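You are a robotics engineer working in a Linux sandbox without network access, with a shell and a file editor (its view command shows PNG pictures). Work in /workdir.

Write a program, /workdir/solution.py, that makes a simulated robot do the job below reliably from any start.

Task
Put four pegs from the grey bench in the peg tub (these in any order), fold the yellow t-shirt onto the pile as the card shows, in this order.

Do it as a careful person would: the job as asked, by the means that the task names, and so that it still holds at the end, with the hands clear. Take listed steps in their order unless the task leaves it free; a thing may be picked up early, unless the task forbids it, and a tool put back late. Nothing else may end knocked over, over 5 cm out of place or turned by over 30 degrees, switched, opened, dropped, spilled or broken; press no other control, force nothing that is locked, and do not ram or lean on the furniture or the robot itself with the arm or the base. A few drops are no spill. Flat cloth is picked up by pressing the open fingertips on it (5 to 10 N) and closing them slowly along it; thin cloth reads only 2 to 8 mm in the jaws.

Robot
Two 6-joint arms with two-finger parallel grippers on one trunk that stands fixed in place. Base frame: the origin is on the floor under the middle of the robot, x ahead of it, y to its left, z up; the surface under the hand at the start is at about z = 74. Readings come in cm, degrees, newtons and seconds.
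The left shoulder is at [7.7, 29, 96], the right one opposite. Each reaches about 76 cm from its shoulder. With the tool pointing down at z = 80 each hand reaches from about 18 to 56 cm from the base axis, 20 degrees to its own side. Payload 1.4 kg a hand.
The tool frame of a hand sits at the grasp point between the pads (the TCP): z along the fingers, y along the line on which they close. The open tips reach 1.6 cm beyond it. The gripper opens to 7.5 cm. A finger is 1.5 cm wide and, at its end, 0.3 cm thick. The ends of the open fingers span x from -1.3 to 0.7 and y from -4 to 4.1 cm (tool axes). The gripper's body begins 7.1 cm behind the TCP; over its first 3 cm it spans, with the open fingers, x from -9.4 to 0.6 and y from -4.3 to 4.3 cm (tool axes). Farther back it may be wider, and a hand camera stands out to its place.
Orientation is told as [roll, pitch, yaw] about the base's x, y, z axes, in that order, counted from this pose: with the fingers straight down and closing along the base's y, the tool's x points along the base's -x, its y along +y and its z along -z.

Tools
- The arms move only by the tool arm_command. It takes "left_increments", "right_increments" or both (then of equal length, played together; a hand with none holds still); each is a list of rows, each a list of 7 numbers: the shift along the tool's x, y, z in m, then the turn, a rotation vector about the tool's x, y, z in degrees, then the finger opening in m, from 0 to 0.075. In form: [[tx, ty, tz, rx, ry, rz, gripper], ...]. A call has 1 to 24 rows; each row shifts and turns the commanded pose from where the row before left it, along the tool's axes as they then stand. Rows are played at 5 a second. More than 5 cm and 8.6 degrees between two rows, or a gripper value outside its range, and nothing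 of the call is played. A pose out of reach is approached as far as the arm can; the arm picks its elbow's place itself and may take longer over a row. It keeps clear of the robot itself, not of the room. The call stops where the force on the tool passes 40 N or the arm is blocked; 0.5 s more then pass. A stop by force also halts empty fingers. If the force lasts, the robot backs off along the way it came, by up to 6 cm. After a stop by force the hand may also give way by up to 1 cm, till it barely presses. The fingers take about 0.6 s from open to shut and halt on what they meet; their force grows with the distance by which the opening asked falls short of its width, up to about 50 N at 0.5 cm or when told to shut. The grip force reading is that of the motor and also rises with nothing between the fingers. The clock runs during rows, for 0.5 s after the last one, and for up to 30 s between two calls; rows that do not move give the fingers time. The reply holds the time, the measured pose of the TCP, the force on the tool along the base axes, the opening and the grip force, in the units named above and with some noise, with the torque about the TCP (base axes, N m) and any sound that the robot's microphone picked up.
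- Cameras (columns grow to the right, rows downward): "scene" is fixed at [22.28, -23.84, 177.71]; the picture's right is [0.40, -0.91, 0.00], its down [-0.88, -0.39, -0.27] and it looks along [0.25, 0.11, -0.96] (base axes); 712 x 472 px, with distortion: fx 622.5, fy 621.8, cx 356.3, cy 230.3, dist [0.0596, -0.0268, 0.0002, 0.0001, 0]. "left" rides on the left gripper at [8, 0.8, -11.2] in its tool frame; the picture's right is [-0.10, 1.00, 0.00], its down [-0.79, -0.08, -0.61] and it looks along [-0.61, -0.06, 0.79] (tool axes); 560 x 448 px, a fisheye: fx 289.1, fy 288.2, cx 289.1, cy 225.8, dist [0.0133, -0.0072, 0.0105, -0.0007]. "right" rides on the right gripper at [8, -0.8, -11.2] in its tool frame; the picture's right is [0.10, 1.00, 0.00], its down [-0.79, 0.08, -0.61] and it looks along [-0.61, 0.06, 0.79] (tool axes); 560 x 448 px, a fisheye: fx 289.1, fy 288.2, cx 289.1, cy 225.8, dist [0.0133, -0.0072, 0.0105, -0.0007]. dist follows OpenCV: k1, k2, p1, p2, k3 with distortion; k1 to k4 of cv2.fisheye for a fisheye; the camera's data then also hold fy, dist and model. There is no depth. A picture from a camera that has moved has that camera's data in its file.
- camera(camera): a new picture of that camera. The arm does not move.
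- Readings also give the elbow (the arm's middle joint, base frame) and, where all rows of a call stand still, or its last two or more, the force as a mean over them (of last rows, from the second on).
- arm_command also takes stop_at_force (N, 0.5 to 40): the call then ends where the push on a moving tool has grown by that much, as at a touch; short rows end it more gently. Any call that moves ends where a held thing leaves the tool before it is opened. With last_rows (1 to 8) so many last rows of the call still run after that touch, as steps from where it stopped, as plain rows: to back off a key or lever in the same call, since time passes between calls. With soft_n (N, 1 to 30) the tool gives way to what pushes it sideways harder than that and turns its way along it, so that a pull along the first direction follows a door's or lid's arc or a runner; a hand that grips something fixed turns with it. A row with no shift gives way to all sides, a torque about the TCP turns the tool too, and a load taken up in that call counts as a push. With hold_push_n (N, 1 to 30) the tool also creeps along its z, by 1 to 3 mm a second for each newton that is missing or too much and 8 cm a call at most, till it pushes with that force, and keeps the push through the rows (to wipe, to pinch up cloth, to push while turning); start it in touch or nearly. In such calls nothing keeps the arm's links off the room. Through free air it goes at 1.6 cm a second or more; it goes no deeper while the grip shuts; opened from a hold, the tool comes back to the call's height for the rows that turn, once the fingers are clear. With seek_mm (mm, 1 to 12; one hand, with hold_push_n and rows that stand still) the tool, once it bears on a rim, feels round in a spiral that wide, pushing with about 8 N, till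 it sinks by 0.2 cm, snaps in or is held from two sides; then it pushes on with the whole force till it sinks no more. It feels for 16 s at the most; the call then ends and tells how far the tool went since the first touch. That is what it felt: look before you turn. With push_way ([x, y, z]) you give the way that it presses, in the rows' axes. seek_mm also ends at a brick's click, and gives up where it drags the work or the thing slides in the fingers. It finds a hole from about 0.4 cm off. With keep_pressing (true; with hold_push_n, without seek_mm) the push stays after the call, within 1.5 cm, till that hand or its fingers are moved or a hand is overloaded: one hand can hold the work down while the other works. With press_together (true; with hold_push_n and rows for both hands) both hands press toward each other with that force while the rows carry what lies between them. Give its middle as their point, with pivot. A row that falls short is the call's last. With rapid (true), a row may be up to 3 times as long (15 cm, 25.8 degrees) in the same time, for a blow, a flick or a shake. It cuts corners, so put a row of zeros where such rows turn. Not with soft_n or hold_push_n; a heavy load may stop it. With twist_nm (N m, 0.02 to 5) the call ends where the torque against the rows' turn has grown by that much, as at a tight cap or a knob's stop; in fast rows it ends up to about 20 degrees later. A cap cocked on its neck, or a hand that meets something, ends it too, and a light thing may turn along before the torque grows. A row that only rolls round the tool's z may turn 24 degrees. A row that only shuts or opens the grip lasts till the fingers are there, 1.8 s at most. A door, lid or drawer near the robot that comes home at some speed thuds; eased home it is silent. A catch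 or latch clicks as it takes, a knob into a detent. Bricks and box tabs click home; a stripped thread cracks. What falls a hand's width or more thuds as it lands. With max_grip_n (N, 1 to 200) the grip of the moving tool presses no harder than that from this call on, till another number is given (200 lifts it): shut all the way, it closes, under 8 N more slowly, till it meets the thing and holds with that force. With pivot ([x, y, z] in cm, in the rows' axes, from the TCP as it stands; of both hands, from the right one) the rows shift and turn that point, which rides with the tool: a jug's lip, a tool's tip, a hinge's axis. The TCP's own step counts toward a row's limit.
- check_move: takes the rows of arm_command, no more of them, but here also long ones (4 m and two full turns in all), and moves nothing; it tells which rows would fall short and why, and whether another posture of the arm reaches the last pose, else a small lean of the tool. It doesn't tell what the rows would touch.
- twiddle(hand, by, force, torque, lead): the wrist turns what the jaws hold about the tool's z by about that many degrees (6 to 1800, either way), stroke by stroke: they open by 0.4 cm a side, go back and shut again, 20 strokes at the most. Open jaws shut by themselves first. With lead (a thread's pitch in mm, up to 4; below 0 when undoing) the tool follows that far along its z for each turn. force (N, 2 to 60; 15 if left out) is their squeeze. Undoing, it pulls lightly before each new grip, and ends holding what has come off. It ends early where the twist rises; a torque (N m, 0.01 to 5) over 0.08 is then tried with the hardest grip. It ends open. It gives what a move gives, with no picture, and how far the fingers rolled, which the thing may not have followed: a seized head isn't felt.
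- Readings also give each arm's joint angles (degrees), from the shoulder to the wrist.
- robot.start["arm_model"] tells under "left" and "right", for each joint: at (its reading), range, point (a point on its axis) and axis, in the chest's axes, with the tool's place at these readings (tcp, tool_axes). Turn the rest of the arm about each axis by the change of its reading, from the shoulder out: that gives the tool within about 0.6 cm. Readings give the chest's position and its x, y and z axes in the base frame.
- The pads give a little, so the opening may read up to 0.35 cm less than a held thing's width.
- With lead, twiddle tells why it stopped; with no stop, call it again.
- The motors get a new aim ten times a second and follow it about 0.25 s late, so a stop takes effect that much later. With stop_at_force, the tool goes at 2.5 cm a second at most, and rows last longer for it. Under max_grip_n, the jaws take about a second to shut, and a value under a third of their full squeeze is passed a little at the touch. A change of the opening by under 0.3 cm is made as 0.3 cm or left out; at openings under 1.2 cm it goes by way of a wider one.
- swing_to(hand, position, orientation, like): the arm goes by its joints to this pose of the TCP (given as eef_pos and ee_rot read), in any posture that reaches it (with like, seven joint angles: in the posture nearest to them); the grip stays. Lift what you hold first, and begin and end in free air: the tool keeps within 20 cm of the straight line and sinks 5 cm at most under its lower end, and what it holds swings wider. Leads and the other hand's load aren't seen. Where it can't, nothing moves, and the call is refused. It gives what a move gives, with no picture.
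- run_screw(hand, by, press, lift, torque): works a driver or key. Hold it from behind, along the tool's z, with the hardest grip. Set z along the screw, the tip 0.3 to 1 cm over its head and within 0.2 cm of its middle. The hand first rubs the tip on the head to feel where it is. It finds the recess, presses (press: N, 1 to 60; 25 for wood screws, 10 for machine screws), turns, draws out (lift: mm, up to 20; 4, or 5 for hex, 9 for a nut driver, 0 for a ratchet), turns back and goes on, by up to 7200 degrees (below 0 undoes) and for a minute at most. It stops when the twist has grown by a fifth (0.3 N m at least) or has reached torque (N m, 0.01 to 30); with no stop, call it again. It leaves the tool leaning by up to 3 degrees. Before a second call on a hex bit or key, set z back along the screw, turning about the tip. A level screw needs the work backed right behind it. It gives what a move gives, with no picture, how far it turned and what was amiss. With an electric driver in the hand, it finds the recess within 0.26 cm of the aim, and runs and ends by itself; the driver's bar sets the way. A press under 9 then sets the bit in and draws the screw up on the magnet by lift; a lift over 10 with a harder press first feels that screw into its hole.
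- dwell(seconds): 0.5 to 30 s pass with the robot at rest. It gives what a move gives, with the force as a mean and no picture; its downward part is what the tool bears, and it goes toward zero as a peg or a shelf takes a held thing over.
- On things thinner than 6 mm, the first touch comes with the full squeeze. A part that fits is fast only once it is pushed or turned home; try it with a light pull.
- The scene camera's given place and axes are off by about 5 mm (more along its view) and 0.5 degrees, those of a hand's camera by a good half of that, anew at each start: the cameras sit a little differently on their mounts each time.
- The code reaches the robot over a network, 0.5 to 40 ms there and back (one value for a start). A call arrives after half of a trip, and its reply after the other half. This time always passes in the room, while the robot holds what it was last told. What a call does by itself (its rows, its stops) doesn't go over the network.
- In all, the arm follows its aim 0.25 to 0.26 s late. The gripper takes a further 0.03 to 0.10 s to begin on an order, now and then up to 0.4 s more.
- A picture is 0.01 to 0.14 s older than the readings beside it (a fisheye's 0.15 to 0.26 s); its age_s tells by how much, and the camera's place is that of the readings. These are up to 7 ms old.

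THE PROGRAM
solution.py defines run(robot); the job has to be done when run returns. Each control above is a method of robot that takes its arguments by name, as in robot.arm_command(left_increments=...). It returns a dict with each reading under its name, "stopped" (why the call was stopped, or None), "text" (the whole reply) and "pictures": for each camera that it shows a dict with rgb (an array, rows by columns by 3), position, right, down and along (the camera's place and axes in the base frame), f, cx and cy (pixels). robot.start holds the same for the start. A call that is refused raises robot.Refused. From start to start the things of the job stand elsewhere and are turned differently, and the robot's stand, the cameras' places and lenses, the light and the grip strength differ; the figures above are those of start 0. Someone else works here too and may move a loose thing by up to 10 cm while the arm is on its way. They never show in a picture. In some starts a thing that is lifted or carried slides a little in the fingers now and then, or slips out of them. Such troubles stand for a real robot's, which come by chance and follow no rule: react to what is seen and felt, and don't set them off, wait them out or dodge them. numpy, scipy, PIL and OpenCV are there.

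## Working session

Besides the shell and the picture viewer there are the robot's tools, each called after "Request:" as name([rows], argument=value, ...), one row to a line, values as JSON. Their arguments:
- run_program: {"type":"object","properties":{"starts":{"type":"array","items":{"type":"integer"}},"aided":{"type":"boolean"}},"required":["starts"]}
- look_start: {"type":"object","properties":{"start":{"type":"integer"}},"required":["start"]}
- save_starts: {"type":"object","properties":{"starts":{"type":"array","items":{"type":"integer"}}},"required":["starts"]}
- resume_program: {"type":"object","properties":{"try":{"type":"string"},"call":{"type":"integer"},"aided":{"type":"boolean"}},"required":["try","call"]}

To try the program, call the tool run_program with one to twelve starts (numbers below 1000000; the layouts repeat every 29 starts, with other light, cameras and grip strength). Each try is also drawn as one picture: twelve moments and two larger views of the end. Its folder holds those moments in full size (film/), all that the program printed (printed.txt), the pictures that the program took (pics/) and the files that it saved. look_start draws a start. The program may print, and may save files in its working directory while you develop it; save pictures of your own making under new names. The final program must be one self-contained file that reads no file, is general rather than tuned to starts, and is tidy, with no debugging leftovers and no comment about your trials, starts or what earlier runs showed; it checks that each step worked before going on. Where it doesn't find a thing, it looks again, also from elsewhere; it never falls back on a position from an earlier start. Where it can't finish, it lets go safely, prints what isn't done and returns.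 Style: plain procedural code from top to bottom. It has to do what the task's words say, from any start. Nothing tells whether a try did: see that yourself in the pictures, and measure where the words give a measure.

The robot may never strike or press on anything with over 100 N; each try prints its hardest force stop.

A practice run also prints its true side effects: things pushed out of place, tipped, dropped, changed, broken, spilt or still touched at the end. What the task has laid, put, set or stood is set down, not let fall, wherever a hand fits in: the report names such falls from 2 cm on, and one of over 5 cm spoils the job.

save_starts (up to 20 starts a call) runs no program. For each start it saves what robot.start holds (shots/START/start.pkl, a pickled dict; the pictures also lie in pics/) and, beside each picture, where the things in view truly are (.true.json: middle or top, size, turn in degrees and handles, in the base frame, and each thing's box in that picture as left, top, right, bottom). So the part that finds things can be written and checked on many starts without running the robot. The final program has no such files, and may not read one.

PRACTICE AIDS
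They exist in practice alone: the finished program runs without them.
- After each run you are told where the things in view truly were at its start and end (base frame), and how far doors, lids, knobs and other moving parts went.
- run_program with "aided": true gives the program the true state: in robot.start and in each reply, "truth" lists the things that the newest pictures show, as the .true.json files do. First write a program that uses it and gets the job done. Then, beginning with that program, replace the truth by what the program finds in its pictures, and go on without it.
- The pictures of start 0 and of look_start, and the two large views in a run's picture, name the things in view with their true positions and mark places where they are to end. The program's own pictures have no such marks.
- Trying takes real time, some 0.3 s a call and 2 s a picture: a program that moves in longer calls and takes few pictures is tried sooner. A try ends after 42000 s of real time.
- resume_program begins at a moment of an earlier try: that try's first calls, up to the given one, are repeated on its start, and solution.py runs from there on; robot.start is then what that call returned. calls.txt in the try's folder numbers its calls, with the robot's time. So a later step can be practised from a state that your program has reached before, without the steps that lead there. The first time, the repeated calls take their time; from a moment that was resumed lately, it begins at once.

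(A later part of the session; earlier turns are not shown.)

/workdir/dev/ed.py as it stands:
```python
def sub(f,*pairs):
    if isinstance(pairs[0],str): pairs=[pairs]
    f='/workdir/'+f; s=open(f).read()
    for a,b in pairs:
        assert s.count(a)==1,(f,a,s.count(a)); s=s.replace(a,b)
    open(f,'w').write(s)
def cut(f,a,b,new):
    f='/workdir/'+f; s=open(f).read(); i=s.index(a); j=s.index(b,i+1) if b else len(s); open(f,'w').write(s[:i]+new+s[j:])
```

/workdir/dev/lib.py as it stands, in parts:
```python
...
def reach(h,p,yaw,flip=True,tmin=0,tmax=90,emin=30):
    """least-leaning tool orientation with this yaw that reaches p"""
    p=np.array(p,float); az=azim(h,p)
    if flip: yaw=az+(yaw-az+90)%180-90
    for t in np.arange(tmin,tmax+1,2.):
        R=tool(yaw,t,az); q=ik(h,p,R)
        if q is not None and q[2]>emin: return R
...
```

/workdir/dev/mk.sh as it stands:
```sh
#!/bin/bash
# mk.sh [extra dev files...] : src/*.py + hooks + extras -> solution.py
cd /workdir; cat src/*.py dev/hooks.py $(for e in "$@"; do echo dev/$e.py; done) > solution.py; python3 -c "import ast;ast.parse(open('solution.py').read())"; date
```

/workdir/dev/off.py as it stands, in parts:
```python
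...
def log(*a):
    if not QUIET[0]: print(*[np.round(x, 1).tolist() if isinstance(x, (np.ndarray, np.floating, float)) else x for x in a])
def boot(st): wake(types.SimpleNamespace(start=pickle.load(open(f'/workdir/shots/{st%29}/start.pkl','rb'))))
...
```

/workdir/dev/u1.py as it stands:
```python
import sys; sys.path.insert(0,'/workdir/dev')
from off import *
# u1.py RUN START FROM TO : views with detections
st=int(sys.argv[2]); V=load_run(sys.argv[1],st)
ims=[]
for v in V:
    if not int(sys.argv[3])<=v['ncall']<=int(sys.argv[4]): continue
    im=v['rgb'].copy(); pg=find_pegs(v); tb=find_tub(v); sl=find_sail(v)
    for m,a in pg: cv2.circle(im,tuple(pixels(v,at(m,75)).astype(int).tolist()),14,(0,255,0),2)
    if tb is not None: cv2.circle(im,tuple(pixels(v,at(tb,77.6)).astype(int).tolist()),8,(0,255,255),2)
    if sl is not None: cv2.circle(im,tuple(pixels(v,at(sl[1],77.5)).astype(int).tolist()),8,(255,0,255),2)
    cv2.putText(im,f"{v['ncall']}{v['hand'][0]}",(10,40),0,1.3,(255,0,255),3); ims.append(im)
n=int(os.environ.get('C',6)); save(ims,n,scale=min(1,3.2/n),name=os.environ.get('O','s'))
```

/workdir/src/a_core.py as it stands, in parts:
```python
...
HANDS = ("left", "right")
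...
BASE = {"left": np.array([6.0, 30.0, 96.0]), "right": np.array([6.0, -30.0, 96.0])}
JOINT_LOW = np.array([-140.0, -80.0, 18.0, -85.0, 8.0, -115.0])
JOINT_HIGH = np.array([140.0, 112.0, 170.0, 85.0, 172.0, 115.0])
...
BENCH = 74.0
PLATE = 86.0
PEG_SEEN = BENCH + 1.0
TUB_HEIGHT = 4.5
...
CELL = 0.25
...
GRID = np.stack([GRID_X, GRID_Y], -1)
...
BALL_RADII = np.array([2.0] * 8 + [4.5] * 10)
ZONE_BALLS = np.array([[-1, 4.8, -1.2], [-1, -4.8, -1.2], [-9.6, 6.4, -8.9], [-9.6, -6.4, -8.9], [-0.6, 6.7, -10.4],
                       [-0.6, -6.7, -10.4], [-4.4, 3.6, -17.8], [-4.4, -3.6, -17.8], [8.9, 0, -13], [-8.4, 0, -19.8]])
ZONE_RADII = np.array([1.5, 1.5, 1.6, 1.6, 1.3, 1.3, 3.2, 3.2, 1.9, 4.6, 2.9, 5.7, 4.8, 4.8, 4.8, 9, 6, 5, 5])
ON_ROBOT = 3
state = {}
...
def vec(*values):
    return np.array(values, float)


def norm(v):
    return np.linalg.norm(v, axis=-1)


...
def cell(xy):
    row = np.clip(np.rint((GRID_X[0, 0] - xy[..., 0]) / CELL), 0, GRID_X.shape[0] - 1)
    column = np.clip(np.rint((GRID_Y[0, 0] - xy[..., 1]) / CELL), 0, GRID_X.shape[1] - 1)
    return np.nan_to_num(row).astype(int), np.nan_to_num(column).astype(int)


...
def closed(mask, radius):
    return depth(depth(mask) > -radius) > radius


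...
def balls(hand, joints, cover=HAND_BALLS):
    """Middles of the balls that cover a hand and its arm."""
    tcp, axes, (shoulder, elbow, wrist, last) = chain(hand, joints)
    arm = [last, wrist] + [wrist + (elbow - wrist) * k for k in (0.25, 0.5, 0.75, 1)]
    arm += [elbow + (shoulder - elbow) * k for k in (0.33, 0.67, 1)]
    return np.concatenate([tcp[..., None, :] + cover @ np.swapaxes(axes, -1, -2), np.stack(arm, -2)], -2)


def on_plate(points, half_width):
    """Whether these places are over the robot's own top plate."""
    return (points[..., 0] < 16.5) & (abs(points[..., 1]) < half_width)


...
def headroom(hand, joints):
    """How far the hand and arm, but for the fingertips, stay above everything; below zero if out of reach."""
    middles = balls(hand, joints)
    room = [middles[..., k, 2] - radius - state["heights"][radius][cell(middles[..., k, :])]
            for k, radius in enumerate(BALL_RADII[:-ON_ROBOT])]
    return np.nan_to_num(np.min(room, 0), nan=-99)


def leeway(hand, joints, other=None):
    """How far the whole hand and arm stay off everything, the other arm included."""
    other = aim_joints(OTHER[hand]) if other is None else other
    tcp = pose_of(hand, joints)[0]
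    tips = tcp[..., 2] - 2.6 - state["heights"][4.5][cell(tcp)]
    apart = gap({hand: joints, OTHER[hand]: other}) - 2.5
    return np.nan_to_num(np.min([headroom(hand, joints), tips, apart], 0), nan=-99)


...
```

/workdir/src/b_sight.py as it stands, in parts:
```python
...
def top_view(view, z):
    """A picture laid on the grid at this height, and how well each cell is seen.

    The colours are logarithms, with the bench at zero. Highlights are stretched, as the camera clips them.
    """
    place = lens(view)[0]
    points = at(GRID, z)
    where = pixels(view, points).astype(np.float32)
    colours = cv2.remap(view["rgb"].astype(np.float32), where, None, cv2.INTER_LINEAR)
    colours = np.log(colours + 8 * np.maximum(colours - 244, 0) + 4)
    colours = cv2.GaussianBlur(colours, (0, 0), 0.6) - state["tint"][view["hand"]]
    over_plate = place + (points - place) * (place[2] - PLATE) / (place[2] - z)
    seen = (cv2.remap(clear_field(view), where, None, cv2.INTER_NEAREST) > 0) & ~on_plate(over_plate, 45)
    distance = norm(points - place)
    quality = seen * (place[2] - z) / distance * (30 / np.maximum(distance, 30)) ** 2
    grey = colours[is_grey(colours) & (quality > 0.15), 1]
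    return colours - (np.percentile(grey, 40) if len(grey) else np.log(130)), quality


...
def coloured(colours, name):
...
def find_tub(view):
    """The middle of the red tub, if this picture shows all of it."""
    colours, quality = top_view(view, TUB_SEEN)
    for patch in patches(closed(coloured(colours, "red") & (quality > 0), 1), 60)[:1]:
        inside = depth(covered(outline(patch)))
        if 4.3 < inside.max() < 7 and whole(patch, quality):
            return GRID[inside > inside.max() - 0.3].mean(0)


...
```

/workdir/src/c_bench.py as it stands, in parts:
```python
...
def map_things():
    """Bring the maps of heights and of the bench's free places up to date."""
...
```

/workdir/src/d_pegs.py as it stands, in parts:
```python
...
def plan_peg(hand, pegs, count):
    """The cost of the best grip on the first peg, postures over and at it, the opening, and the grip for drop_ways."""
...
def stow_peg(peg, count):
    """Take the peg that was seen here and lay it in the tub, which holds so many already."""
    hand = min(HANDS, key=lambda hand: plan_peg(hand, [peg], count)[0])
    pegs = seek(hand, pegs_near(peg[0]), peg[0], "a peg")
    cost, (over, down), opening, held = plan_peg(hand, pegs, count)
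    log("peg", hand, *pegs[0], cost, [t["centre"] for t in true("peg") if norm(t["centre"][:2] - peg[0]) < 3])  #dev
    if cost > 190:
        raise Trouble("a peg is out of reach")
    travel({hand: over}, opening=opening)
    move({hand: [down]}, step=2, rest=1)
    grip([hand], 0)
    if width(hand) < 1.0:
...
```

Request:
run_program(starts=[88,91,94,99,100,101,102,103,104,105,106,107], aided=true)

```text
start 88: the program ran to its end; ended at 273 s after 203 calls; force stops 0; side effects: none; picture: runs/028_start88/film.png
truly, at the start (base frame, cm): peg middle [68.5, -7.5, 74.8], turned -54.0 degrees; peg tub middle [52.6, -13.1, 76.3], turned -148.0 degrees; peg middle [38.6, 0.4, 74.8], turned -15.0 degrees; peg middle [33.0, -13.2, 74.8], turned -1.0 degrees; peg middle [48.5, 5.4, 74.8], turned -8.0 degrees; yellow t-shirt middle [56.3, -35.1, 76.2], its own corners (two of the hem, then the upper outer ends) [[51.2, -37.3, 74.3], [56.8, -34.6, 74.2], [59.4, -41.4, 74.1], [52.3, -23.5, 74.2]], the middle of its top edge [61.0, -31.8, 74.2], 22% lying open
truly, at the end (base frame, cm): peg middle [54.3, -13.6, 75.2], turned 17.0 degrees; peg tub middle [53.6, -12.4, 76.3], turned -147.0 degrees; peg middle [54.1, -13.9, 76.8], turned 21.0 degrees; peg middle [53.6, -11.2, 75.2], turned 20.0 degrees; peg middle [53.4, -11.1, 76.8], turned 20.0 degrees; yellow t-shirt middle [56.3, -35.1, 76.2], its own corners (two of the hem, then the upper outer ends) [[51.2, -37.3, 74.3], [56.8, -34.6, 74.2], [59.4, -41.4, 74.1], [52.3, -23.5, 74.2]], the middle of its top edge [61.0, -31.8, 74.2], 22% lying open

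start 91: the program ran to its end; ended at 345 s after 255 calls; force stops 0; side effects: none; picture: runs/028_start91/film.png
truly, at the start (base frame, cm): peg middle [49.2, -19.5, 74.8], turned -12.0 degrees; peg tub middle [61.0, -27.9, 76.3], turned -178.0 degrees; peg middle [51.3, -12.8, 74.8], turned -45.0 degrees; peg middle [58.9, -9.0, 74.8], turned -42.0 degrees; peg middle [40.5, -29.4, 74.8], turned -28.0 degrees; yellow t-shirt middle [28.2, -55.6, 76.2], its own corners (two of the hem, then the upper outer ends) [[22.6, -55.3, 74.3], [28.8, -55.3, 74.2], [28.1, -62.6, 74.1], [29.7, -43.4, 74.2]], the middle of its top edge [33.9, -54.7, 74.2], 22% lying open; folded green t-shirt middle [7.8, -68.3, 77.1], turned -139.0 degrees; folded blue t-shirt middle [6.8, -69.0, 75.0], turned -142.0 degrees
truly, at the end (base frame, cm): peg middle [60.9, -26.7, 75.2], turned 2.0 degrees; peg tub middle [61.1, -28.0, 76.3], turned -178.0 degrees; peg middle [61.5, -28.7, 75.2], turned 0.0 degrees; peg middle [61.6, -25.7, 76.8], turned -9.0 degrees; peg middle [62.0, -28.6, 76.8], turned 2.0 degrees; yellow t-shirt middle [28.2, -55.6, 76.2], its own corners (two of the hem, then the upper outer ends) [[22.6, -55.3, 74.3], [28.8, -55.3, 74.2], [28.1, -62.6, 74.1], [29.7, -43.4, 74.2]], the middle of its top edge [33.9, -54.7, 74.2], 22% lying open; folding card middle [62.9, -66.1, 87.3], turned -138.0 degrees

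start 94: the program ran to its end; ended at 476 s after 375 calls; force stops 0; side effects: none; picture: runs/028_start94/film.png
truly, at the start (base frame, cm): peg middle [22.8, 22.7, 74.8], turned -19.0 degrees; peg tub middle [44.8, 29.1, 76.3], turned 68.0 degrees; peg middle [25.2, 32.9, 74.8], turned -24.0 degrees; peg middle [36.8, 10.8, 74.8], turned -26.0 degrees; peg middle [34.8, 3.7, 74.8], turned -36.0 degrees; yellow t-shirt middle [43.6, -10.4, 76.2], its own corners (two of the hem, then the upper outer ends) [[39.9, -14.5, 74.3], [43.7, -9.7, 74.2], [49.0, -14.7, 74.1], [34.9, -1.6, 74.2]], the middle of its top edge [46.4, -5.3, 74.2], 22% lying open; folded green t-shirt middle [34.1, -40.8, 77.1], turned -90.0 degrees
truly, at the end (base frame, cm): peg middle [44.9, 31.4, 75.2], turned -5.0 degrees; peg tub middle [44.9, 29.4, 76.3], turned 69.0 degrees; peg middle [44.7, 27.9, 75.2], turned -2.0 degrees; peg middle [45.0, 27.7, 76.8], turned -2.0 degrees; peg middle [44.7, 29.7, 75.2], turned -5.0 degrees; yellow t-shirt middle [43.6, -10.4, 76.2], its own corners (two of the hem, then the upper outer ends) [[39.9, -14.5, 74.3], [43.7, -9.7, 74.2], [49.0, -14.7, 74.1], [34.9, -1.6, 74.2]], the middle of its top edge [46.4, -5.3, 74.2], 22% lying open; folded green t-shirt middle [34.1, -40.8, 77.1], turned -90.0 degrees; folded blue t-shirt middle [33.9, -41.7, 75.0], turned -93.0 degrees

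start 99: the program ran to its end; ended at 267 s after 195 calls; force stops 0; side effects: none; picture: runs/028_start99/film.png
truly, at the start (base frame, cm): peg middle [41.0, -2.9, 74.8], turned 29.0 degrees; peg tub middle [68.2, 3.5, 76.3], turned -162.0 degrees; peg middle [46.5, -10.3, 74.8], turned 172.0 degrees; peg middle [42.1, 7.0, 74.8], turned 8.0 degrees; peg middle [45.5, 14.6, 74.8], turned -25.0 degrees; yellow t-shirt middle [53.2, -33.0, 76.2], its own corners (two of the hem, then the upper outer ends) [[47.9, -34.6, 74.3], [53.7, -32.4, 74.2], [55.7, -39.5, 74.1], [50.3, -21.0, 74.2]], the middle of its top edge [58.2, -30.0, 74.2], 22% lying open
truly, at the end (base frame, cm): peg middle [68.8, 4.4, 75.2], turned -17.0 degrees; peg tub middle [68.2, 3.5, 76.3], turned -162.0 degrees; peg middle [67.4, 2.5, 75.2], turned -17.0 degrees; peg middle [68.5, 4.9, 76.8], turned 157.0 degrees; peg middle [68.0, 2.5, 76.8], turned -24.0 degrees; yellow t-shirt middle [53.2, -33.0, 76.2], its own corners (two of the hem, then the upper outer ends) [[47.9, -34.6, 74.3], [53.7, -32.4, 74.2], [55.7, -39.5, 74.1], [50.3, -21.0, 74.2]], the middle of its top edge [58.2, -30.0, 74.2], 22% lying open

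start 100: the program ran to its end; ended at 266 s after 193 calls; force stops 0; side effects: none; picture: runs/028_start100/film.png
truly, at the start (base frame, cm): peg middle [46.2, 0.8, 74.8], turned -13.0 degrees; peg tub middle [53.1, 20.1, 76.3], turned 59.0 degrees; peg middle [40.1, 22.5, 74.8], turned -23.0 degrees; peg middle [30.2, 22.8, 74.8], turned 35.0 degrees; peg middle [27.4, 10.7, 74.8], turned 9.0 degrees; yellow t-shirt middle [52.1, -25.2, 76.2], its own corners (two of the hem, then the upper outer ends) [[47.5, -28.4, 74.3], [52.4, -24.5, 74.2], [56.4, -30.7, 74.1], [45.7, -14.7, 74.1]], the middle of its top edge [55.9, -20.9, 74.2], 22% lying open
truly, at the end (base frame, cm): peg middle [54.4, 22.0, 75.2], turned 157.0 degrees; peg tub middle [53.5, 20.1, 76.3], turned 58.0 degrees; peg middle [53.5, 19.3, 75.2], turned -12.0 degrees; peg middle [54.3, 22.1, 76.8], turned -23.0 degrees; peg middle [53.7, 19.3, 76.8], turned -13.0 degrees; yellow t-shirt middle [52.1, -25.2, 76.2], its own corners (two of the hem, then the upper outer ends) [[47.5, -28.4, 74.3], [52.4, -24.5, 74.2], [56.4, -30.7, 74.1], [45.7, -14.7, 74.1]], the middle of its top edge [55.9, -20.9, 74.2], 22% lying open

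start 101: the program ran to its end; ended at 575 s after 431 calls; force stops 0; side effects: none; picture: runs/028_start101/film.png
truly, at the start (base frame, cm): peg middle [31.4, 6.5, 74.8], turned 8.0 degrees; peg tub middle [63.2, 17.5, 76.3], turned 102.0 degrees; peg middle [28.4, 24.5, 74.8], turned -6.0 degrees; peg middle [39.8, 14.7, 74.8], turned 27.0 degrees; peg middle [51.0, 5.5, 74.8], turned 142.0 degrees; yellow t-shirt middle [44.5, -19.5, 76.2], its own corners (two of the hem, then the upper outer ends) [[39.7, -22.2, 74.3], [44.9, -18.9, 74.2], [48.3, -25.4, 74.1], [39.3, -8.4, 74.2]], the middle of its top edge [48.9, -15.7, 74.2], 22% lying open
truly, at the end (base frame, cm): peg middle [63.3, 18.7, 75.2], turned -13.0 degrees; peg tub middle [63.2, 17.5, 76.3], turned 102.0 degrees; peg middle [62.9, 16.7, 75.2], turned 165.0 degrees; peg middle [63.9, 18.4, 76.8], turned -13.0 degrees; peg middle [31.4, 6.5, 74.8], turned 8.0 degrees; yellow t-shirt middle [44.5, -19.5, 76.2], its own corners (two of the hem, then the upper outer ends) [[39.7, -22.2, 74.3], [44.9, -18.9, 74.2], [48.3, -25.4, 74.1], [39.3, -8.4, 74.2]], the middle of its top edge [48.9, -15.7, 74.2], 22% lying open; folded green t-shirt middle [44.1, -49.1, 77.1], turned -85.0 degrees; folded blue t-shirt middle [44.3, -49.7, 75.0], turned -88.0 degrees

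start 102: the program ran to its end; ended at 264 s after 196 calls; force stops 0; side effects: none; picture: runs/028_start102/film.png
truly, at the start (base frame, cm): peg middle [41.6, 3.1, 74.8], turned 22.0 degrees; peg tub middle [60.8, 19.2, 76.3], turned 124.0 degrees; peg middle [43.6, 22.1, 74.8], turned -4.0 degrees; peg middle [51.1, -5.3, 74.8], turned -164.0 degrees; peg middle [44.8, 17.5, 74.8], turned 16.0 degrees; yellow t-shirt middle [53.5, -18.7, 76.2], its own corners (two of the hem, then the upper outer ends) [[49.2, -22.1, 74.3], [53.8, -18.0, 74.2], [58.2, -23.9, 74.1], [46.5, -8.6, 74.2]], the middle of its top edge [57.1, -14.1, 74.2], 22% lying open
truly, at the end (base frame, cm): peg middle [61.4, 20.9, 75.2], turned -22.0 degrees; peg tub middle [60.8, 19.2, 76.3], turned 124.0 degrees; peg middle [60.6, 17.7, 75.2], turned 167.0 degrees; peg middle [61.6, 21.3, 76.8], turned -21.0 degrees; peg middle [61.3, 19.2, 76.4], turned -18.0 degrees; yellow t-shirt middle [53.5, -18.7, 76.2], its own corners (two of the hem, then the upper outer ends) [[49.2, -22.1, 74.3], [53.8, -18.0, 74.2], [58.2, -23.9, 74.1], [46.5, -8.6, 74.2]], the middle of its top edge [57.1, -14.1, 74.2], 22% lying open

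start 103: the program ran to its end; ended at 281 s after 201 calls; force stops 0; side effects: none; picture: runs/028_start103/film.png
truly, at the start (base frame, cm): peg middle [49.1, -10.8, 74.8], turned -35.0 degrees; peg tub middle [62.0, -24.4, 76.3], turned 129.0 degrees; peg middle [37.1, -25.4, 74.8], turned -53.0 degrees; peg middle [46.4, -15.4, 74.8], turned -33.0 degrees; peg middle [38.5, -16.1, 74.8], turned -18.0 degrees; yellow t-shirt middle [33.8, -45.0, 76.2], its own corners (two of the hem, then the upper outer ends) [[28.3, -44.5, 74.3], [34.4, -44.7, 74.2], [33.5, -52.0, 74.1], [35.8, -32.9, 74.2]], the middle of its top edge [39.5, -44.3, 74.2], 22% lying open; folding card middle [44.2, -73.4, 87.3], turned -125.0 degrees; folded green t-shirt middle [2.6, -68.8, 77.1], turned -135.0 degrees
truly, at the end (base frame, cm): peg middle [61.9, -23.1, 75.2], turned 6.0 degrees; peg tub middle [62.0, -24.4, 76.3], turned 129.0 degrees; peg middle [62.5, -25.3, 75.2], turned 5.0 degrees; peg middle [62.0, -22.8, 76.8], turned 4.0 degrees; peg middle [62.0, -25.4, 76.8], turned 5.0 degrees; yellow t-shirt middle [33.8, -45.0, 76.2], its own corners (two of the hem, then the upper outer ends) [[28.3, -44.5, 74.3], [34.4, -44.7, 74.2], [33.5, -52.0, 74.1], [35.8, -32.9, 74.2]], the middle of its top edge [39.5, -44.3, 74.2], 22% lying open

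start 104: the program ran to its end; ended at 291 s after 208 calls; force stops 0; side effects: none; picture: runs/028_start104/film.png
truly, at the start (base frame, cm): peg middle [60.2, 15.8, 74.8], turned 150.0 degrees; peg tub middle [49.1, -3.9, 76.3], turned 112.0 degrees; peg middle [33.7, 12.1, 74.8], turned -39.0 degrees; peg middle [46.5, 10.4, 74.8], turned -14.0 degrees; peg middle [47.1, 19.9, 74.8], turned 35.0 degrees; yellow t-shirt middle [52.2, -31.2, 76.2], its own corners (two of the hem, then the upper outer ends) [[47.8, -34.6, 74.3], [52.5, -30.5, 74.2], [56.8, -36.4, 74.1], [45.2, -21.0, 74.2]], the middle of its top edge [55.8, -26.7, 74.2], 22% lying open
truly, at the end (base frame, cm): peg middle [52.0, -2.4, 75.2], turned -54.0 degrees; peg tub middle [50.4, -3.7, 76.3], turned 109.0 degrees; peg middle [49.6, -4.4, 75.2], turned -46.0 degrees; peg middle [52.1, -2.7, 76.8], turned 133.0 degrees; peg middle [50.4, -5.3, 77.3], turned -150.0 degrees; yellow t-shirt middle [52.2, -31.2, 76.2], its own corners (two of the hem, then the upper outer ends) [[47.8, -34.6, 74.3], [52.5, -30.5, 74.2], [56.8, -36.4, 74.1], [45.2, -21.0, 74.2]], the middle of its top edge [55.8, -26.7, 74.2], 22% lying open

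start 105: the program ran to its end; ended at 263 s after 194 calls; force stops 0; side effects: none; picture: runs/028_start105/film.png
truly, at the start (base frame, cm): peg middle [42.9, 23.0, 74.8], turned 4.0 degrees; peg tub middle [58.9, 18.7, 76.3], turned 109.0 degrees; peg middle [38.2, 18.9, 74.8], turned -6.0 degrees; peg middle [37.5, 1.0, 74.8], turned 8.0 degrees; peg middle [47.2, 31.4, 74.8], turned 4.0 degrees; yellow t-shirt middle [56.8, -9.5, 76.2], its own corners (two of the hem, then the upper outer ends) [[52.8, -13.4, 74.3], [57.0, -8.8, 74.2], [62.0, -14.3, 74.1], [48.8, -0.1, 74.2]], the middle of its top edge [60.0, -4.7, 74.2], 22% lying open
truly, at the end (base frame, cm): peg middle [58.9, 19.8, 75.2], turned -12.0 degrees; peg tub middle [58.9, 18.7, 76.3], turned 109.0 degrees; peg middle [58.9, 17.6, 75.2], turned -6.0 degrees; peg middle [59.3, 20.2, 76.8], turned -12.0 degrees; peg middle [58.7, 18.1, 76.8], turned -11.0 degrees; yellow t-shirt middle [56.8, -9.5, 76.2], its own corners (two of the hem, then the upper outer ends) [[52.8, -13.4, 74.3], [57.0, -8.8, 74.2], [62.0, -14.3, 74.1], [48.8, -0.1, 74.2]], the middle of its top edge [60.0, -4.7, 74.2], 22% lying open

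start 106: the program ran to its end; ended at 276 s after 192 calls; force stops 0; side effects: none; picture: runs/028_start106/film.png
truly, at the start (base frame, cm): peg middle [51.3, 19.7, 74.8], turned 132.0 degrees; peg tub middle [49.3, 1.1, 76.3], turned -68.0 degrees; peg middle [38.6, 23.5, 74.8], turned -15.0 degrees; peg middle [32.8, 15.8, 74.8], turned 25.0 degrees; peg middle [35.0, 7.7, 74.8], turned -34.0 degrees; yellow t-shirt middle [49.5, -28.5, 76.2], its own corners (two of the hem, then the upper outer ends) [[44.1, -29.8, 74.3], [50.0, -28.0, 74.2], [51.6, -35.1, 74.1], [47.3, -16.3, 74.2]], the middle of its top edge [54.6, -25.8, 74.2], 22% lying open
truly, at the end (base frame, cm): peg middle [48.6, 2.4, 75.2], turned 37.0 degrees; peg tub middle [49.6, 1.0, 76.3], turned -68.0 degrees; peg middle [49.2, -1.0, 76.1], turned -9.0 degrees; peg middle [50.3, 1.3, 76.4], turned -17.0 degrees; peg middle [48.5, -1.3, 77.8], turned 150.0 degrees; yellow t-shirt middle [49.5, -28.5, 76.2], its own corners (two of the hem, then the upper outer ends) [[44.1, -29.8, 74.3], [50.0, -28.0, 74.2], [51.6, -35.1, 74.1], [47.3, -16.3, 74.2]], the middle of its top edge [54.6, -25.8, 74.2], 22% lying open; folding card middle [76.9, -13.4, 87.3], turned -84.0 degrees

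start 107: the program ran to its end; ended at 272 s after 195 calls; force stops 0; side effects: none; picture: runs/028_start107/film.png
truly, at the start (base frame, cm): peg middle [57.8, 30.7, 74.8], turned -178.0 degrees; peg tub middle [56.0, 3.4, 76.3], turned 109.0 degrees; peg middle [43.1, 12.1, 74.8], turned 37.0 degrees; peg middle [53.1, 20.9, 74.8], turned 1.0 degrees; peg middle [37.9, 29.7, 74.8], turned -8.0 degrees; yellow t-shirt middle [53.2, -20.7, 76.2], its own corners (two of the hem, then the upper outer ends) [[47.8, -21.8, 74.3], [53.8, -20.3, 74.2], [55.0, -27.5, 74.1], [51.6, -8.5, 74.2]], the middle of its top edge [58.5, -18.4, 74.2], 22% lying open
truly, at the end (base frame, cm): peg middle [57.0, 4.8, 75.2], turned -29.0 degrees; peg tub middle [56.0, 3.4, 76.3], turned 109.0 degrees; peg middle [55.4, 3.2, 75.2], turned -28.0 degrees; peg middle [57.5, 5.3, 76.8], turned 144.0 degrees; peg middle [56.0, 2.9, 76.8], turned -28.0 degrees; yellow t-shirt middle [53.2, -20.7, 76.2], its own corners (two of the hem, then the upper outer ends) [[47.8, -21.8, 74.3], [53.8, -20.3, 74.2], [55.0, -27.5, 74.1], [51.6, -8.5, 74.2]], the middle of its top edge [58.5, -18.4, 74.2], 22% lying open
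```

```bash
cd /workdir; for s in 101 94 106; do echo "== $s"; cat runs/028_start$s/log.txt | grep -v " pile \[.*\] [0-9.-]* [0-9.]* [0-9.]*$" | cut -c1-200 | head -42; done; O=s C=6 python3 dev/u1.py 028 101 0 110
```

```text
== 101
97:122/181 calibrated 26 0.2 [1.7,1.6,-0.5,4.2,1.0,-0.4,-0.0,0.1,0.0,1.0,0.4,0.3,0.8,1.2,-0.2,0.3,-0.0,-0.0] [37.8,-48.5,77.5]
101:143/212 tub [62.1,18.8] pile [42.9,-48.3,6.7,20.5,17.1] 77.5
101:143/212 checkpoint known
101:143/233 pegs 0 [29.8,6.8] [37.9,15.2] [49.0,6.1] [26.7,24.8]
104:151/240 peg left [30.1,6.7] -170.5 29.6 [[31.4, 6.5, 74.8]]
106:155/242 STOP None ["left hand out of reach, approached as far as the arm can: row 2 (row 2: the arm would meet the robot's body; short by 1.2 cm and 0.0 degrees)"]
106:155/242 trouble a move fell short
111:160/247 peg left [38.3,15.2] -151.8 20.5 [[39.8, 14.7, 74.8]]
114:165/250 took 1.5 [0.1,0.2,-0.1]
118:169/256 tub [61.7,18.6] 1.5 [[63.2, 17.5, 76.3]]
120:172/259 drop [0.1,0.3,0.3]
125:178/264 peg left [50.0,6.3] 144.0 7.9 [[51.0, 5.5, 74.8]]
128:182/266 took 1.5 [0.3,0.4,0.2]
132:185/271 tub [62.0,18.5] 1.5 [[63.2, 17.5, 76.3]]
134:188/274 drop [-0.2,0.3,0.0]
139:194/279 peg left [26.6,24.7] 174.6 36.1 [[28.4, 24.5, 74.8]]
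142:199/282 took 1.5 [0.1,0.2,-0.2]
146:203/289 tub [62.0,18.4] 1.5 [[63.2, 17.5, 76.3]]
148:206/293 drop [0.0,0.3,0.3]
188:257/332 pegs 3 [30.2,7.0]
191:263/336 peg left [30.1,6.8] -171.2 18.3 [[31.4, 6.5, 74.8]]
193:266/338 STOP None ["left hand out of reach, approached as far as the arm can: row 2 (row 2: the arm would meet the robot's body; short by 1.3 cm and 0.0 degrees)"]
193:266/338 trouble a move fell short
239:322/383 pegs 3 [30.1,6.9]
242:329/387 peg left [30.1,6.8] -171.0 18.3 [[31.4, 6.5, 74.8]]
244:332/389 STOP None ["left hand out of reach, approached as far as the arm can: row 2 (row 2: the arm would meet the robot's body; short by 1.3 cm and 0.0 degrees)"]
244:332/389 trouble a move fell short
284:382/432 pegs 3 [30.2,7.0]
287:389/437 peg left [30.0,6.7] -170.7 18.3 [[31.4, 6.5, 74.8]]
289:392/439 STOP None ["left hand out of reach, approached as far as the arm can: row 2 (row 2: the arm would meet the robot's body; short by 1.3 cm and 0.0 degrees)"]
289:392/439 trouble a move fell short
335:449/479 pegs 3 [30.0,6.9]
338:455/484 peg left [30.1,6.8] -170.4 18.3 [[31.4, 6.5, 74.8]]
340:459/486 STOP None ["left hand out of reach, approached as far as the arm can: row 2 (row 2: the arm would meet the robot's body; short by 1.3 cm and 0.0 degrees)"]
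340:459/486 trouble a move fell short
380:509/522 pegs 3 [29.9,7.0]
383:515/527 peg left [30.1,6.7] -171.1 18.3 [[31.4, 6.5, 74.8]]
385:519/529 STOP None ["left hand out of reach, approached as far as the arm can: row 2 (row 2: the arm would meet the robot's body; short by 1.2 cm and 0.0 degrees)"]
385:519/529 trouble a move fell short
431:575/572 Traceback (most recent call last):
  File "solution.py", line 1719, in run
    stow_pegs(views)
== 94
93:118/178 calibrated 25 0.2 [-0.9,-0.1,0.9,0.3,-2.0,-0.0,0.3,0.1,0.0,0.4,1.5,-0.8,1.0,0.9,-0.4,-0.4,-0.0,-0.0] [27.8,-40.3,77.7]
97:138/202 tub [44.5,29.0] pile [32.9,-40.8,0.0,21.0,17.7] 77.7
97:138/202 checkpoint known
97:138/215 pegs 0 [36.2,10.7] [34.2,3.6] [21.9,22.7] [24.6,32.7]
100:145/222 peg left [36.0,10.8] 153.5 17.7 [[36.8, 10.8, 74.8]]
103:149/225 took 1.5 [-0.1,-0.1,0.1]
107:153/230 tub [44.3,29.0] 1.5 [[44.8, 29.1, 76.3]]
109:156/234 drop [0.1,-0.0,0.2]
114:162/240 peg left [34.0,3.4] 143.5 4.2 [[34.8, 3.7, 74.8]]
117:166/244 took 1.5 [-0.0,-0.1,0.2]
121:171/249 tub [44.2,29.1] 1.5 [[44.8, 29.1, 76.3]]
123:174/252 drop [0.2,0.1,0.1]
128:179/257 peg left [22.0,22.7] 161.4 24.2 [[22.8, 22.7, 74.8]]
131:183/260 took 1.5 [-0.1,-0.1,0.1]
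146:201/282 trouble the tub was not found
152:207/288 peg left [24.5,32.9] 156.2 10.5 [[25.2, 32.9, 74.8]]
155:211/290 took 1.5 [0.1,-0.1,0.2]
170:229/310 trouble the tub was not found
211:279/349 pegs 2 [25.8,32.9] [24.7,23.2]
214:284/354 peg left [25.8,32.8] -171.9 8.1 [[26.5, 32.8, 74.8]]
217:288/356 took 1.5 [0.0,0.0,0.1]
232:306/375 trouble the tub was not found
238:312/380 peg left [24.4,23.1] 160.5 13.3 [[25.2, 23.2, 74.8]]
241:316/383 took 1.5 [-0.1,0.1,0.2]
256:334/405 trouble the tub was not found
303:390/447 pegs 2 [26.3,33.0] [25.9,22.8]
306:395/450 peg left [26.2,33.0] -172.1 8.1 [[26.9, 32.9, 74.8]]
309:399/452 took 1.5 [-0.2,0.1,0.2]
316:405/460 tub [44.2,29.1] 1.5 [[44.8, 29.1, 76.3]]
318:409/463 drop [-0.2,-0.1,0.4]
323:414/467 peg left [25.6,22.8] 160.7 8.1 [[26.5, 22.7, 74.8]]
326:418/469 took 1.5 [-0.2,0.2,0.2]
333:424/476 tub [44.2,29.1] 1.5 [[44.8, 29.1, 76.3]]
335:427/480 drop [-0.2,-0.1,0.4]
375:476/516 pegs 4
375:476/516 checkpoint pegs
== 106
94:123/186 calibrated 26 0.2 [-1.5,-1.3,1.5,-6.6,0.5,0.6,-0.3,-0.1,-0.0,-1.9,1.3,-0.7,-0.9,-0.4,3.0,0.0,0.1,0.0] [39.7,-61.9,77.6]
98:145/215 tub [51.5,-0.4] pile [44.4,-63.9,-15.6,21.0,17.5] 77.6
98:145/215 checkpoint known
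98:145/235 pegs 0 [34.3,15.2] [36.2,7.0] [40.5,22.5] [52.7,18.1]
102:159/245 peg right [34.4,15.3] -156.4 18.4 [[32.8, 15.8, 74.8]]
105:163/248 took 1.5 [-0.1,-0.1,0.3]
109:167/253 tub [50.6,0.3] 1.5 [[49.3, 1.1, 76.3]]
111:171/256 drop [0.0,-0.1,0.3]
117:182/265 peg left [36.7,7.1] 145.1 6.0 [[35.0, 7.7, 74.8]]
120:186/268 took 1.5 [-0.2,-0.1,0.1]
124:190/273 tub [51.4,-0.0] 1.5 [[49.3, 1.1, 76.3]]
126:193/276 drop [0.0,-0.0,0.6]
131:199/282 peg left [40.5,22.7] 163.7 6.0 [[38.6, 23.5, 74.8]]
134:203/285 took 1.5 [0.0,-0.1,0.1]
138:207/290 tub [51.3,-0.2] 1.5 [[49.3, 1.1, 76.3]]
140:210/294 drop [0.2,-0.0,0.7]
145:215/299 peg left [53.5,18.5] 131.7 6.0 [[51.3, 19.7, 74.8]]
148:220/302 took 1.5 [-0.2,0.0,0.3]
152:224/306 tub [51.6,-0.3] 1.5 [[49.3, 1.1, 76.3]]
154:227/310 drop [0.3,-0.3,1.6]
156:229/313 drop [0.1,-0.1,1.7]
158:232/316 drop [0.1,-0.2,1.8]
160:235/319 drop [0.9,-0.7,2.5]
162:238/323 drop [-0.1,-0.1,1.5]
192:276/355 pegs 4
192:276/355 checkpoint pegs
```

View /workdir/tmp/s.png

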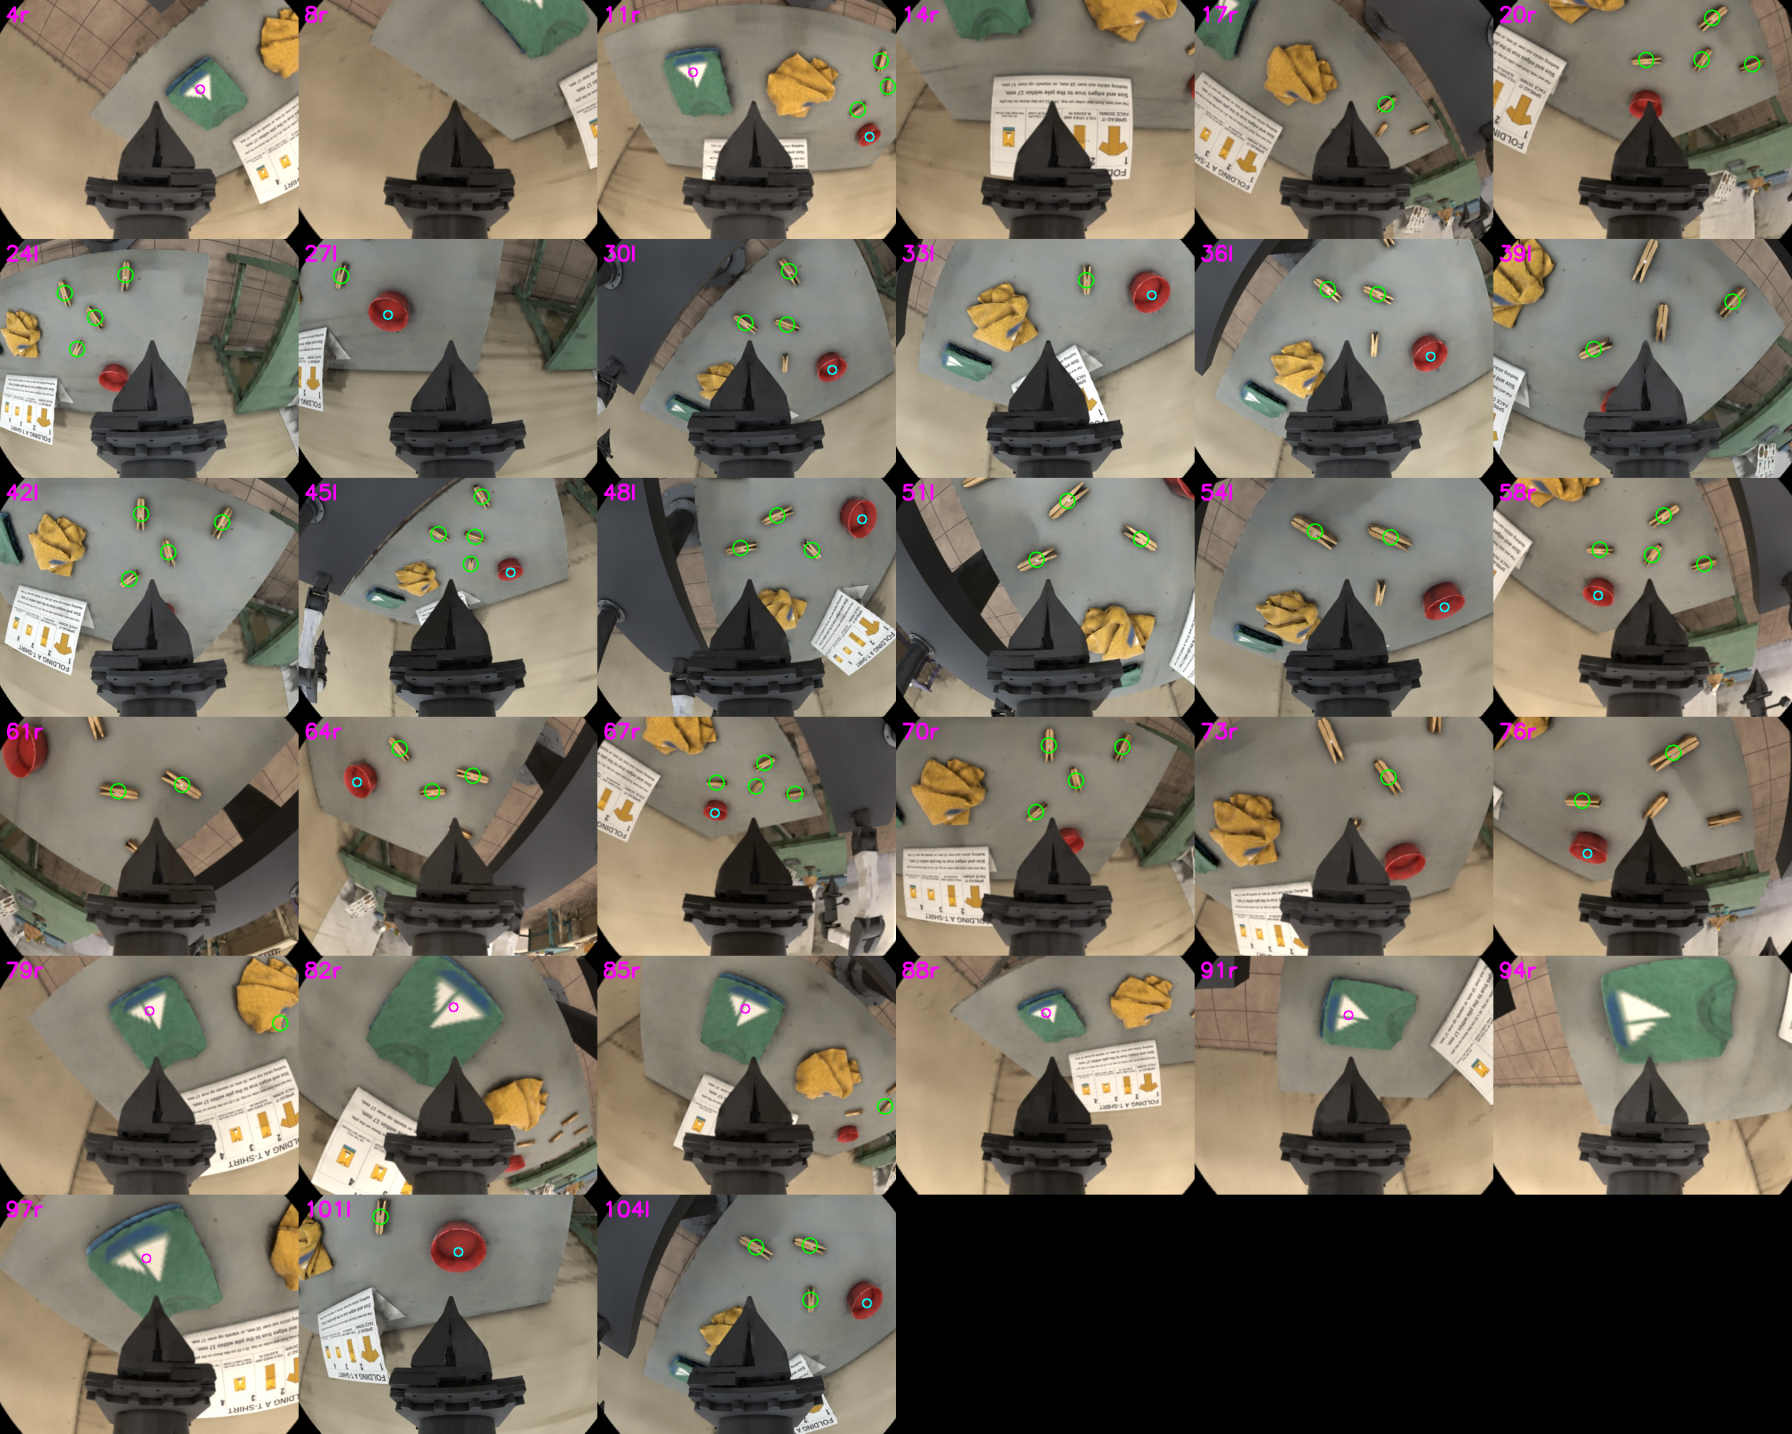

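```bash
cd /workdir && cat dev/g5.py | head -30; cat > dev/u10.py <<'E'
import sys; sys.path.insert(0,'/workdir/dev')
from off import *
def load_ck(run,st,name='known'):
    boot(st); saved=pickle.loads(zlib.decompress(open(f'/workdir/runs/{run}_start{st}/ck_{name}.pkl','rb').read()))
    state.update({k: v for k, v in saved.items() if k not in ('aim', 'opening', 'kept', 'truth')}); state['card']=state['card'].astype(float); map_things()
def body(hand,j):
    B=balls(hand,j-state['offsets'][hand],ZONE_BALLS)[...,:-3,:]
    d=np.maximum(np.maximum(B-(16.7,43.5,85.5),(-8,-43.5,80)-B),0); return norm(d)-ZONE_RADII[:-3]
for run,st,peg,c in (('028',101,(vec(30.1,6.7),-170.5),0),('028',101,(vec(26.6,24.7),174.6),2),('028',94,(vec(22,22.7),161.4),2),('027',97,(vec(22.6,19.4),-175.3),1),('027',97,(vec(30.8,7.4),-171),0)):
    load_ck(run,st); cost,w,o,h=plan_peg('left',[peg],c); log(st,cost,w[1],headroom('left',w),body('left',w)[1])
E
python3 dev/u10.py; grep -l "robot's body" runs/*/log.txt runs/*/printed.txt | head
```

```text
exec(open('dev/g3.py').read().split('def model')[0])
def model(P,rad,S):
    B=[]
    for h in HANDS:
        tcp,axes,(sh,el,wr,la)=C[h]
        arm=[la]+[wr+(el-wr)*k for k in S]+[el+(sh-el)*k for k in (.33,.67,1)]
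        B.append(np.concatenate([tcp[:,None]+P@np.swapaxes(axes,-1,-2),np.stack(arm,-2)],-2))
    return (norm(B[0][:,:,None]-B[1][:,None])-rad-rad[:,None]).min((1,2))
def build(x):
    P=[];r=[]
    for k in range(4): P+=[x[4*k:4*k+3],x[4*k:4*k+3]*(1,-1,1)]; r+=[x[4*k+3]]*2
    for k in range(2): a=x[16+3*k:19+3*k]; P.append([a[0],0,a[1]]); r.append(a[2])
    return np.array(P),np.r_[r,x[22],x[23],[x[24]]*3,x[25],x[26],5,5],(0,.25,.5,.75,1)
x0=np.array([-1,4.5,-2,1.5, -9,5,-9,2, -.5,5.5,-10,2, -4,4,-15,2, 8.5,-12,2, -7,-19.5,4.6, 3.5,5.3,4.5,7,6.])
def f(x): e=model(*build(x)); return np.r_[np.where(e>0,1.8*e,e),.3*(x-x0)]
x=optimize.least_squares(f,x0,loss='soft_l1',f_scale=1.5).x; print(x.round(1).tolist(),np.percentile(model(*build(x)),[0,1,10,25,50,75,90,97,99,100]).round(1))
for w in (2,2.3,2.6):
  for a in (4.5,5.5,6.5):
    print(w,a,np.percentile(model(HAND_BALLS*(1,w,1),np.r_[[2.]*8,4.5,4.5,[a]*7],(0,.33,.67,1)),[0,1,10,25,50,75,90,97,99,100]).round(1))
101 29.6 [-49.1, 28.8, 123.0, 21.0, 67.0, -72.2] [7.4, 3.4] [10.8, 14.4, 13.9, 18.9, 5.8, 11.0, 9.0, 11.3, -1.1, 12.9, 10.2, 12.3, 16.3, 20.2, 24.6, 25.0]
101 36.4 [-8.9, 5.6, 159.9, -4.0, 105.6, 38.9] [7.4, 3.4] [13.8, 6.5, 17.3, 7.3, 12.2, 1.7, 10.9, 6.9, 0.5, 11.0, 8.6, 10.0, 15.7, 21.0, 26.5, 27.8]
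94 30.1 [-26.9, 27.4, 132.1, 32.4, 88.6, 6.5] [6.7, 2.7] [9.8, 4.9, 18.6, 11.7, 11.9, 4.8, 14.2, 10.9, 3.5, 15.0, 12.2, 14.4, 17.1, 20.3, 24.4, 25.0]
97 19.8 [-20.0, 33.5, 125.9, 38.9, 98.2, -23.4] [5.5, 1.5] [6.0, 6.8, 15.9, 17.1, 8.3, 9.5, 13.9, 14.5, 4.7, 17.2, 13.8, 16.0, 17.8, 20.2, 23.8, 24.0]
97 17.7 [-41.4, 30.8, 119.1, 22.4, 80.8, -49.8] [7.3, 3.3] [12.3, 13.8, 18.6, 20.7, 9.8, 12.0, 13.3, 14.3, 1.1, 16.8, 13.8, 15.0, 17.7, 20.6, 24.3, 24.3]
runs/010_start0/log.txt
runs/010_start1/log.txt
runs/010_start12/log.txt
runs/010_start16/log.txt
runs/010_start2/log.txt
runs/010_start21/log.txt
runs/010_start27/log.txt
runs/010_start28/log.txt
runs/010_start3/log.txt
runs/010_start4/log.txt
```

```bash
cd /workdir && python3 - <<'E'
import sys; sys.path.insert(0,'dev')
from ed import *
cut('src/a_core.py','def on_plate(','def leeway','''def on_plate(points):
    """Whether these places are over the robot's own top plate."""
    return (points[..., 0] < PLATE[0]) & (abs(points[..., 1]) < PLATE[1])


def set_heights(heights):
    """Keep a map of how high things stand, widened for each size of ball."""
    heights = np.where(on_plate(GRID), np.maximum(heights, PLATE[2] + 1.5), heights)
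    state["heights"] = {}
    for radius in set(BALL_RADII):
        disc = cv2.getStructuringElement(cv2.MORPH_ELLIPSE, (2 * int(radius / CELL) + 1,) * 2)
        state["heights"][radius] = cv2.dilate(heights.astype(np.float32), disc)


def headroom(hand, joints):
    """How far the hand and arm, but for the fingertips, stay above everything; below zero if out of reach."""
    middles = balls(hand, joints)
    room = [middles[..., k, 2] - radius - state["heights"][radius][cell(middles[..., k, :])]
            for k, radius in enumerate(BALL_RADII[:-ON_ROBOT])]
    as_read = balls(hand, joints - state["offsets"][hand], ZONE_BALLS)[..., :-ON_ROBOT, :]
    as_read[..., 1] = abs(as_read[..., 1])
    off_plate = (norm(np.maximum(as_read - PLATE, 0)) - ZONE_RADII[:-ON_ROBOT]).min(-1)
    return np.nan_to_num(np.minimum(np.min(room, 0), 4 * (off_plate - 0.7)), nan=-99)


''')
sub('src/a_core.py','PLATE = 86.0\n','')
sub('src/a_core.py','JOINT_LOW =','PLATE = np.array([16.7, 44.0, 86.0])\nJOINT_LOW =')
sub('src/b_sight.py','(place[2] - PLATE) /','(place[2] - PLATE[2]) /')
sub('src/b_sight.py','on_plate(over_plate, 45)','on_plate(over_plate)')
sub('src/b_sight.py','closed(coloured(colours, "red") & (quality > 0), 1), 60)','closed(coloured(colours, "red") & (quality > 0), 3), 55)')
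sub('src/d_pegs.py','''    hand = min(HANDS, key=lambda hand: plan_peg(hand, [peg], count)[0])
''','''    hand = min(HANDS, key=lambda hand: plan_peg(hand, [peg], count)[0] - 20 * (hand == state.get("peg_hand")))
    state["peg_hand"] = hand
''')
E
cat >> dev/off.py <<'E'
def load_ck(run,st,name='known'):
    boot(st); saved=pickle.loads(zlib.decompress(open(f'/workdir/runs/{run}_start{st}/ck_{name}.pkl','rb').read()))
    state.update({k: v for k, v in saved.items() if k not in ('aim', 'opening', 'kept', 'truth')}); state['card']=state['card'].astype(float); map_things()
E
python3 dev/u10.py; O=s C=6 python3 dev/u1.py 028 94 129 172
```

```text
101 38.5 [-36.8, 34.8, 113.0, 39.4, 117.1, 105.4] [7.4, 3.4] [15.8, 10.2, 13.1, 5.4, 20.2, 12.1, 18.0, 13.8, 23.3, 14.6, 15.4, 17.0, 18.8, 21.0, 24.1, 23.7]
101 43.2 [-6.2, 7.0, 159.9, -7.7, 109.1, 40.6] [3.9, 3.1] [15.0, 7.6, 18.0, 8.1, 13.1, 2.5, 11.1, 6.9, 1.5, 11.2, 8.8, 9.8, 15.4, 20.9, 26.4, 27.8]
94 16.4 [-22.5, 29.3, 131.3, 35.4, 91.1, -3.8] [4.0, -0.0] [7.9, 5.2, 17.6, 13.8, 10.1, 6.2, 14.0, 12.1, 3.7, 15.8, 12.6, 14.9, 17.3, 20.2, 24.2, 24.7]
97 16.4 [-21.0, 30.1, 129.6, 34.8, 96.9, -24.8] [4.0, -0.0] [5.8, 6.7, 15.4, 16.6, 7.5, 8.8, 13.1, 13.7, 4.1, 16.3, 13.0, 15.2, 17.5, 20.3, 24.3, 24.6]
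97 17.7 [-41.4, 30.8, 119.1, 22.4, 80.8, -49.8] [7.3, 0.7] [12.3, 13.8, 18.6, 20.7, 9.8, 12.0, 13.3, 14.3, 1.1, 16.8, 13.8, 15.0, 17.7, 20.6, 24.3, 24.3]
```

View /workdir/tmp/s.png

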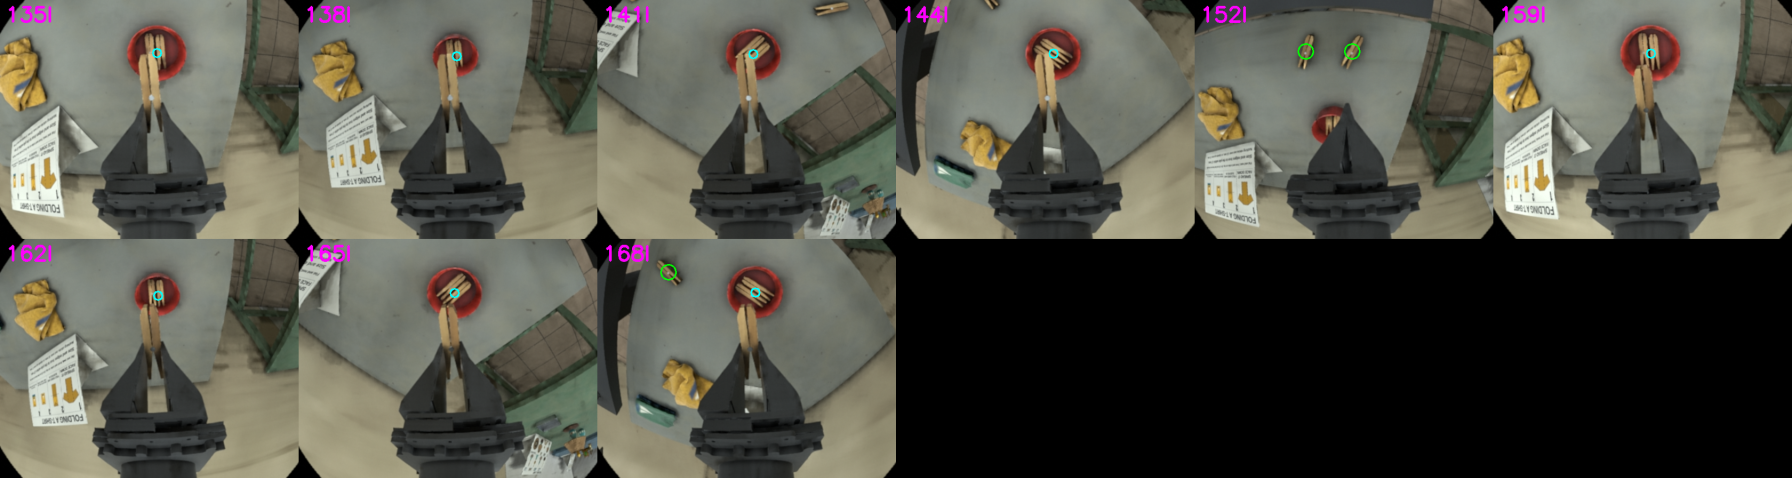

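```bash
cd /workdir && dev/mk.sh x2
```

```text
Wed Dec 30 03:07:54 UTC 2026
```

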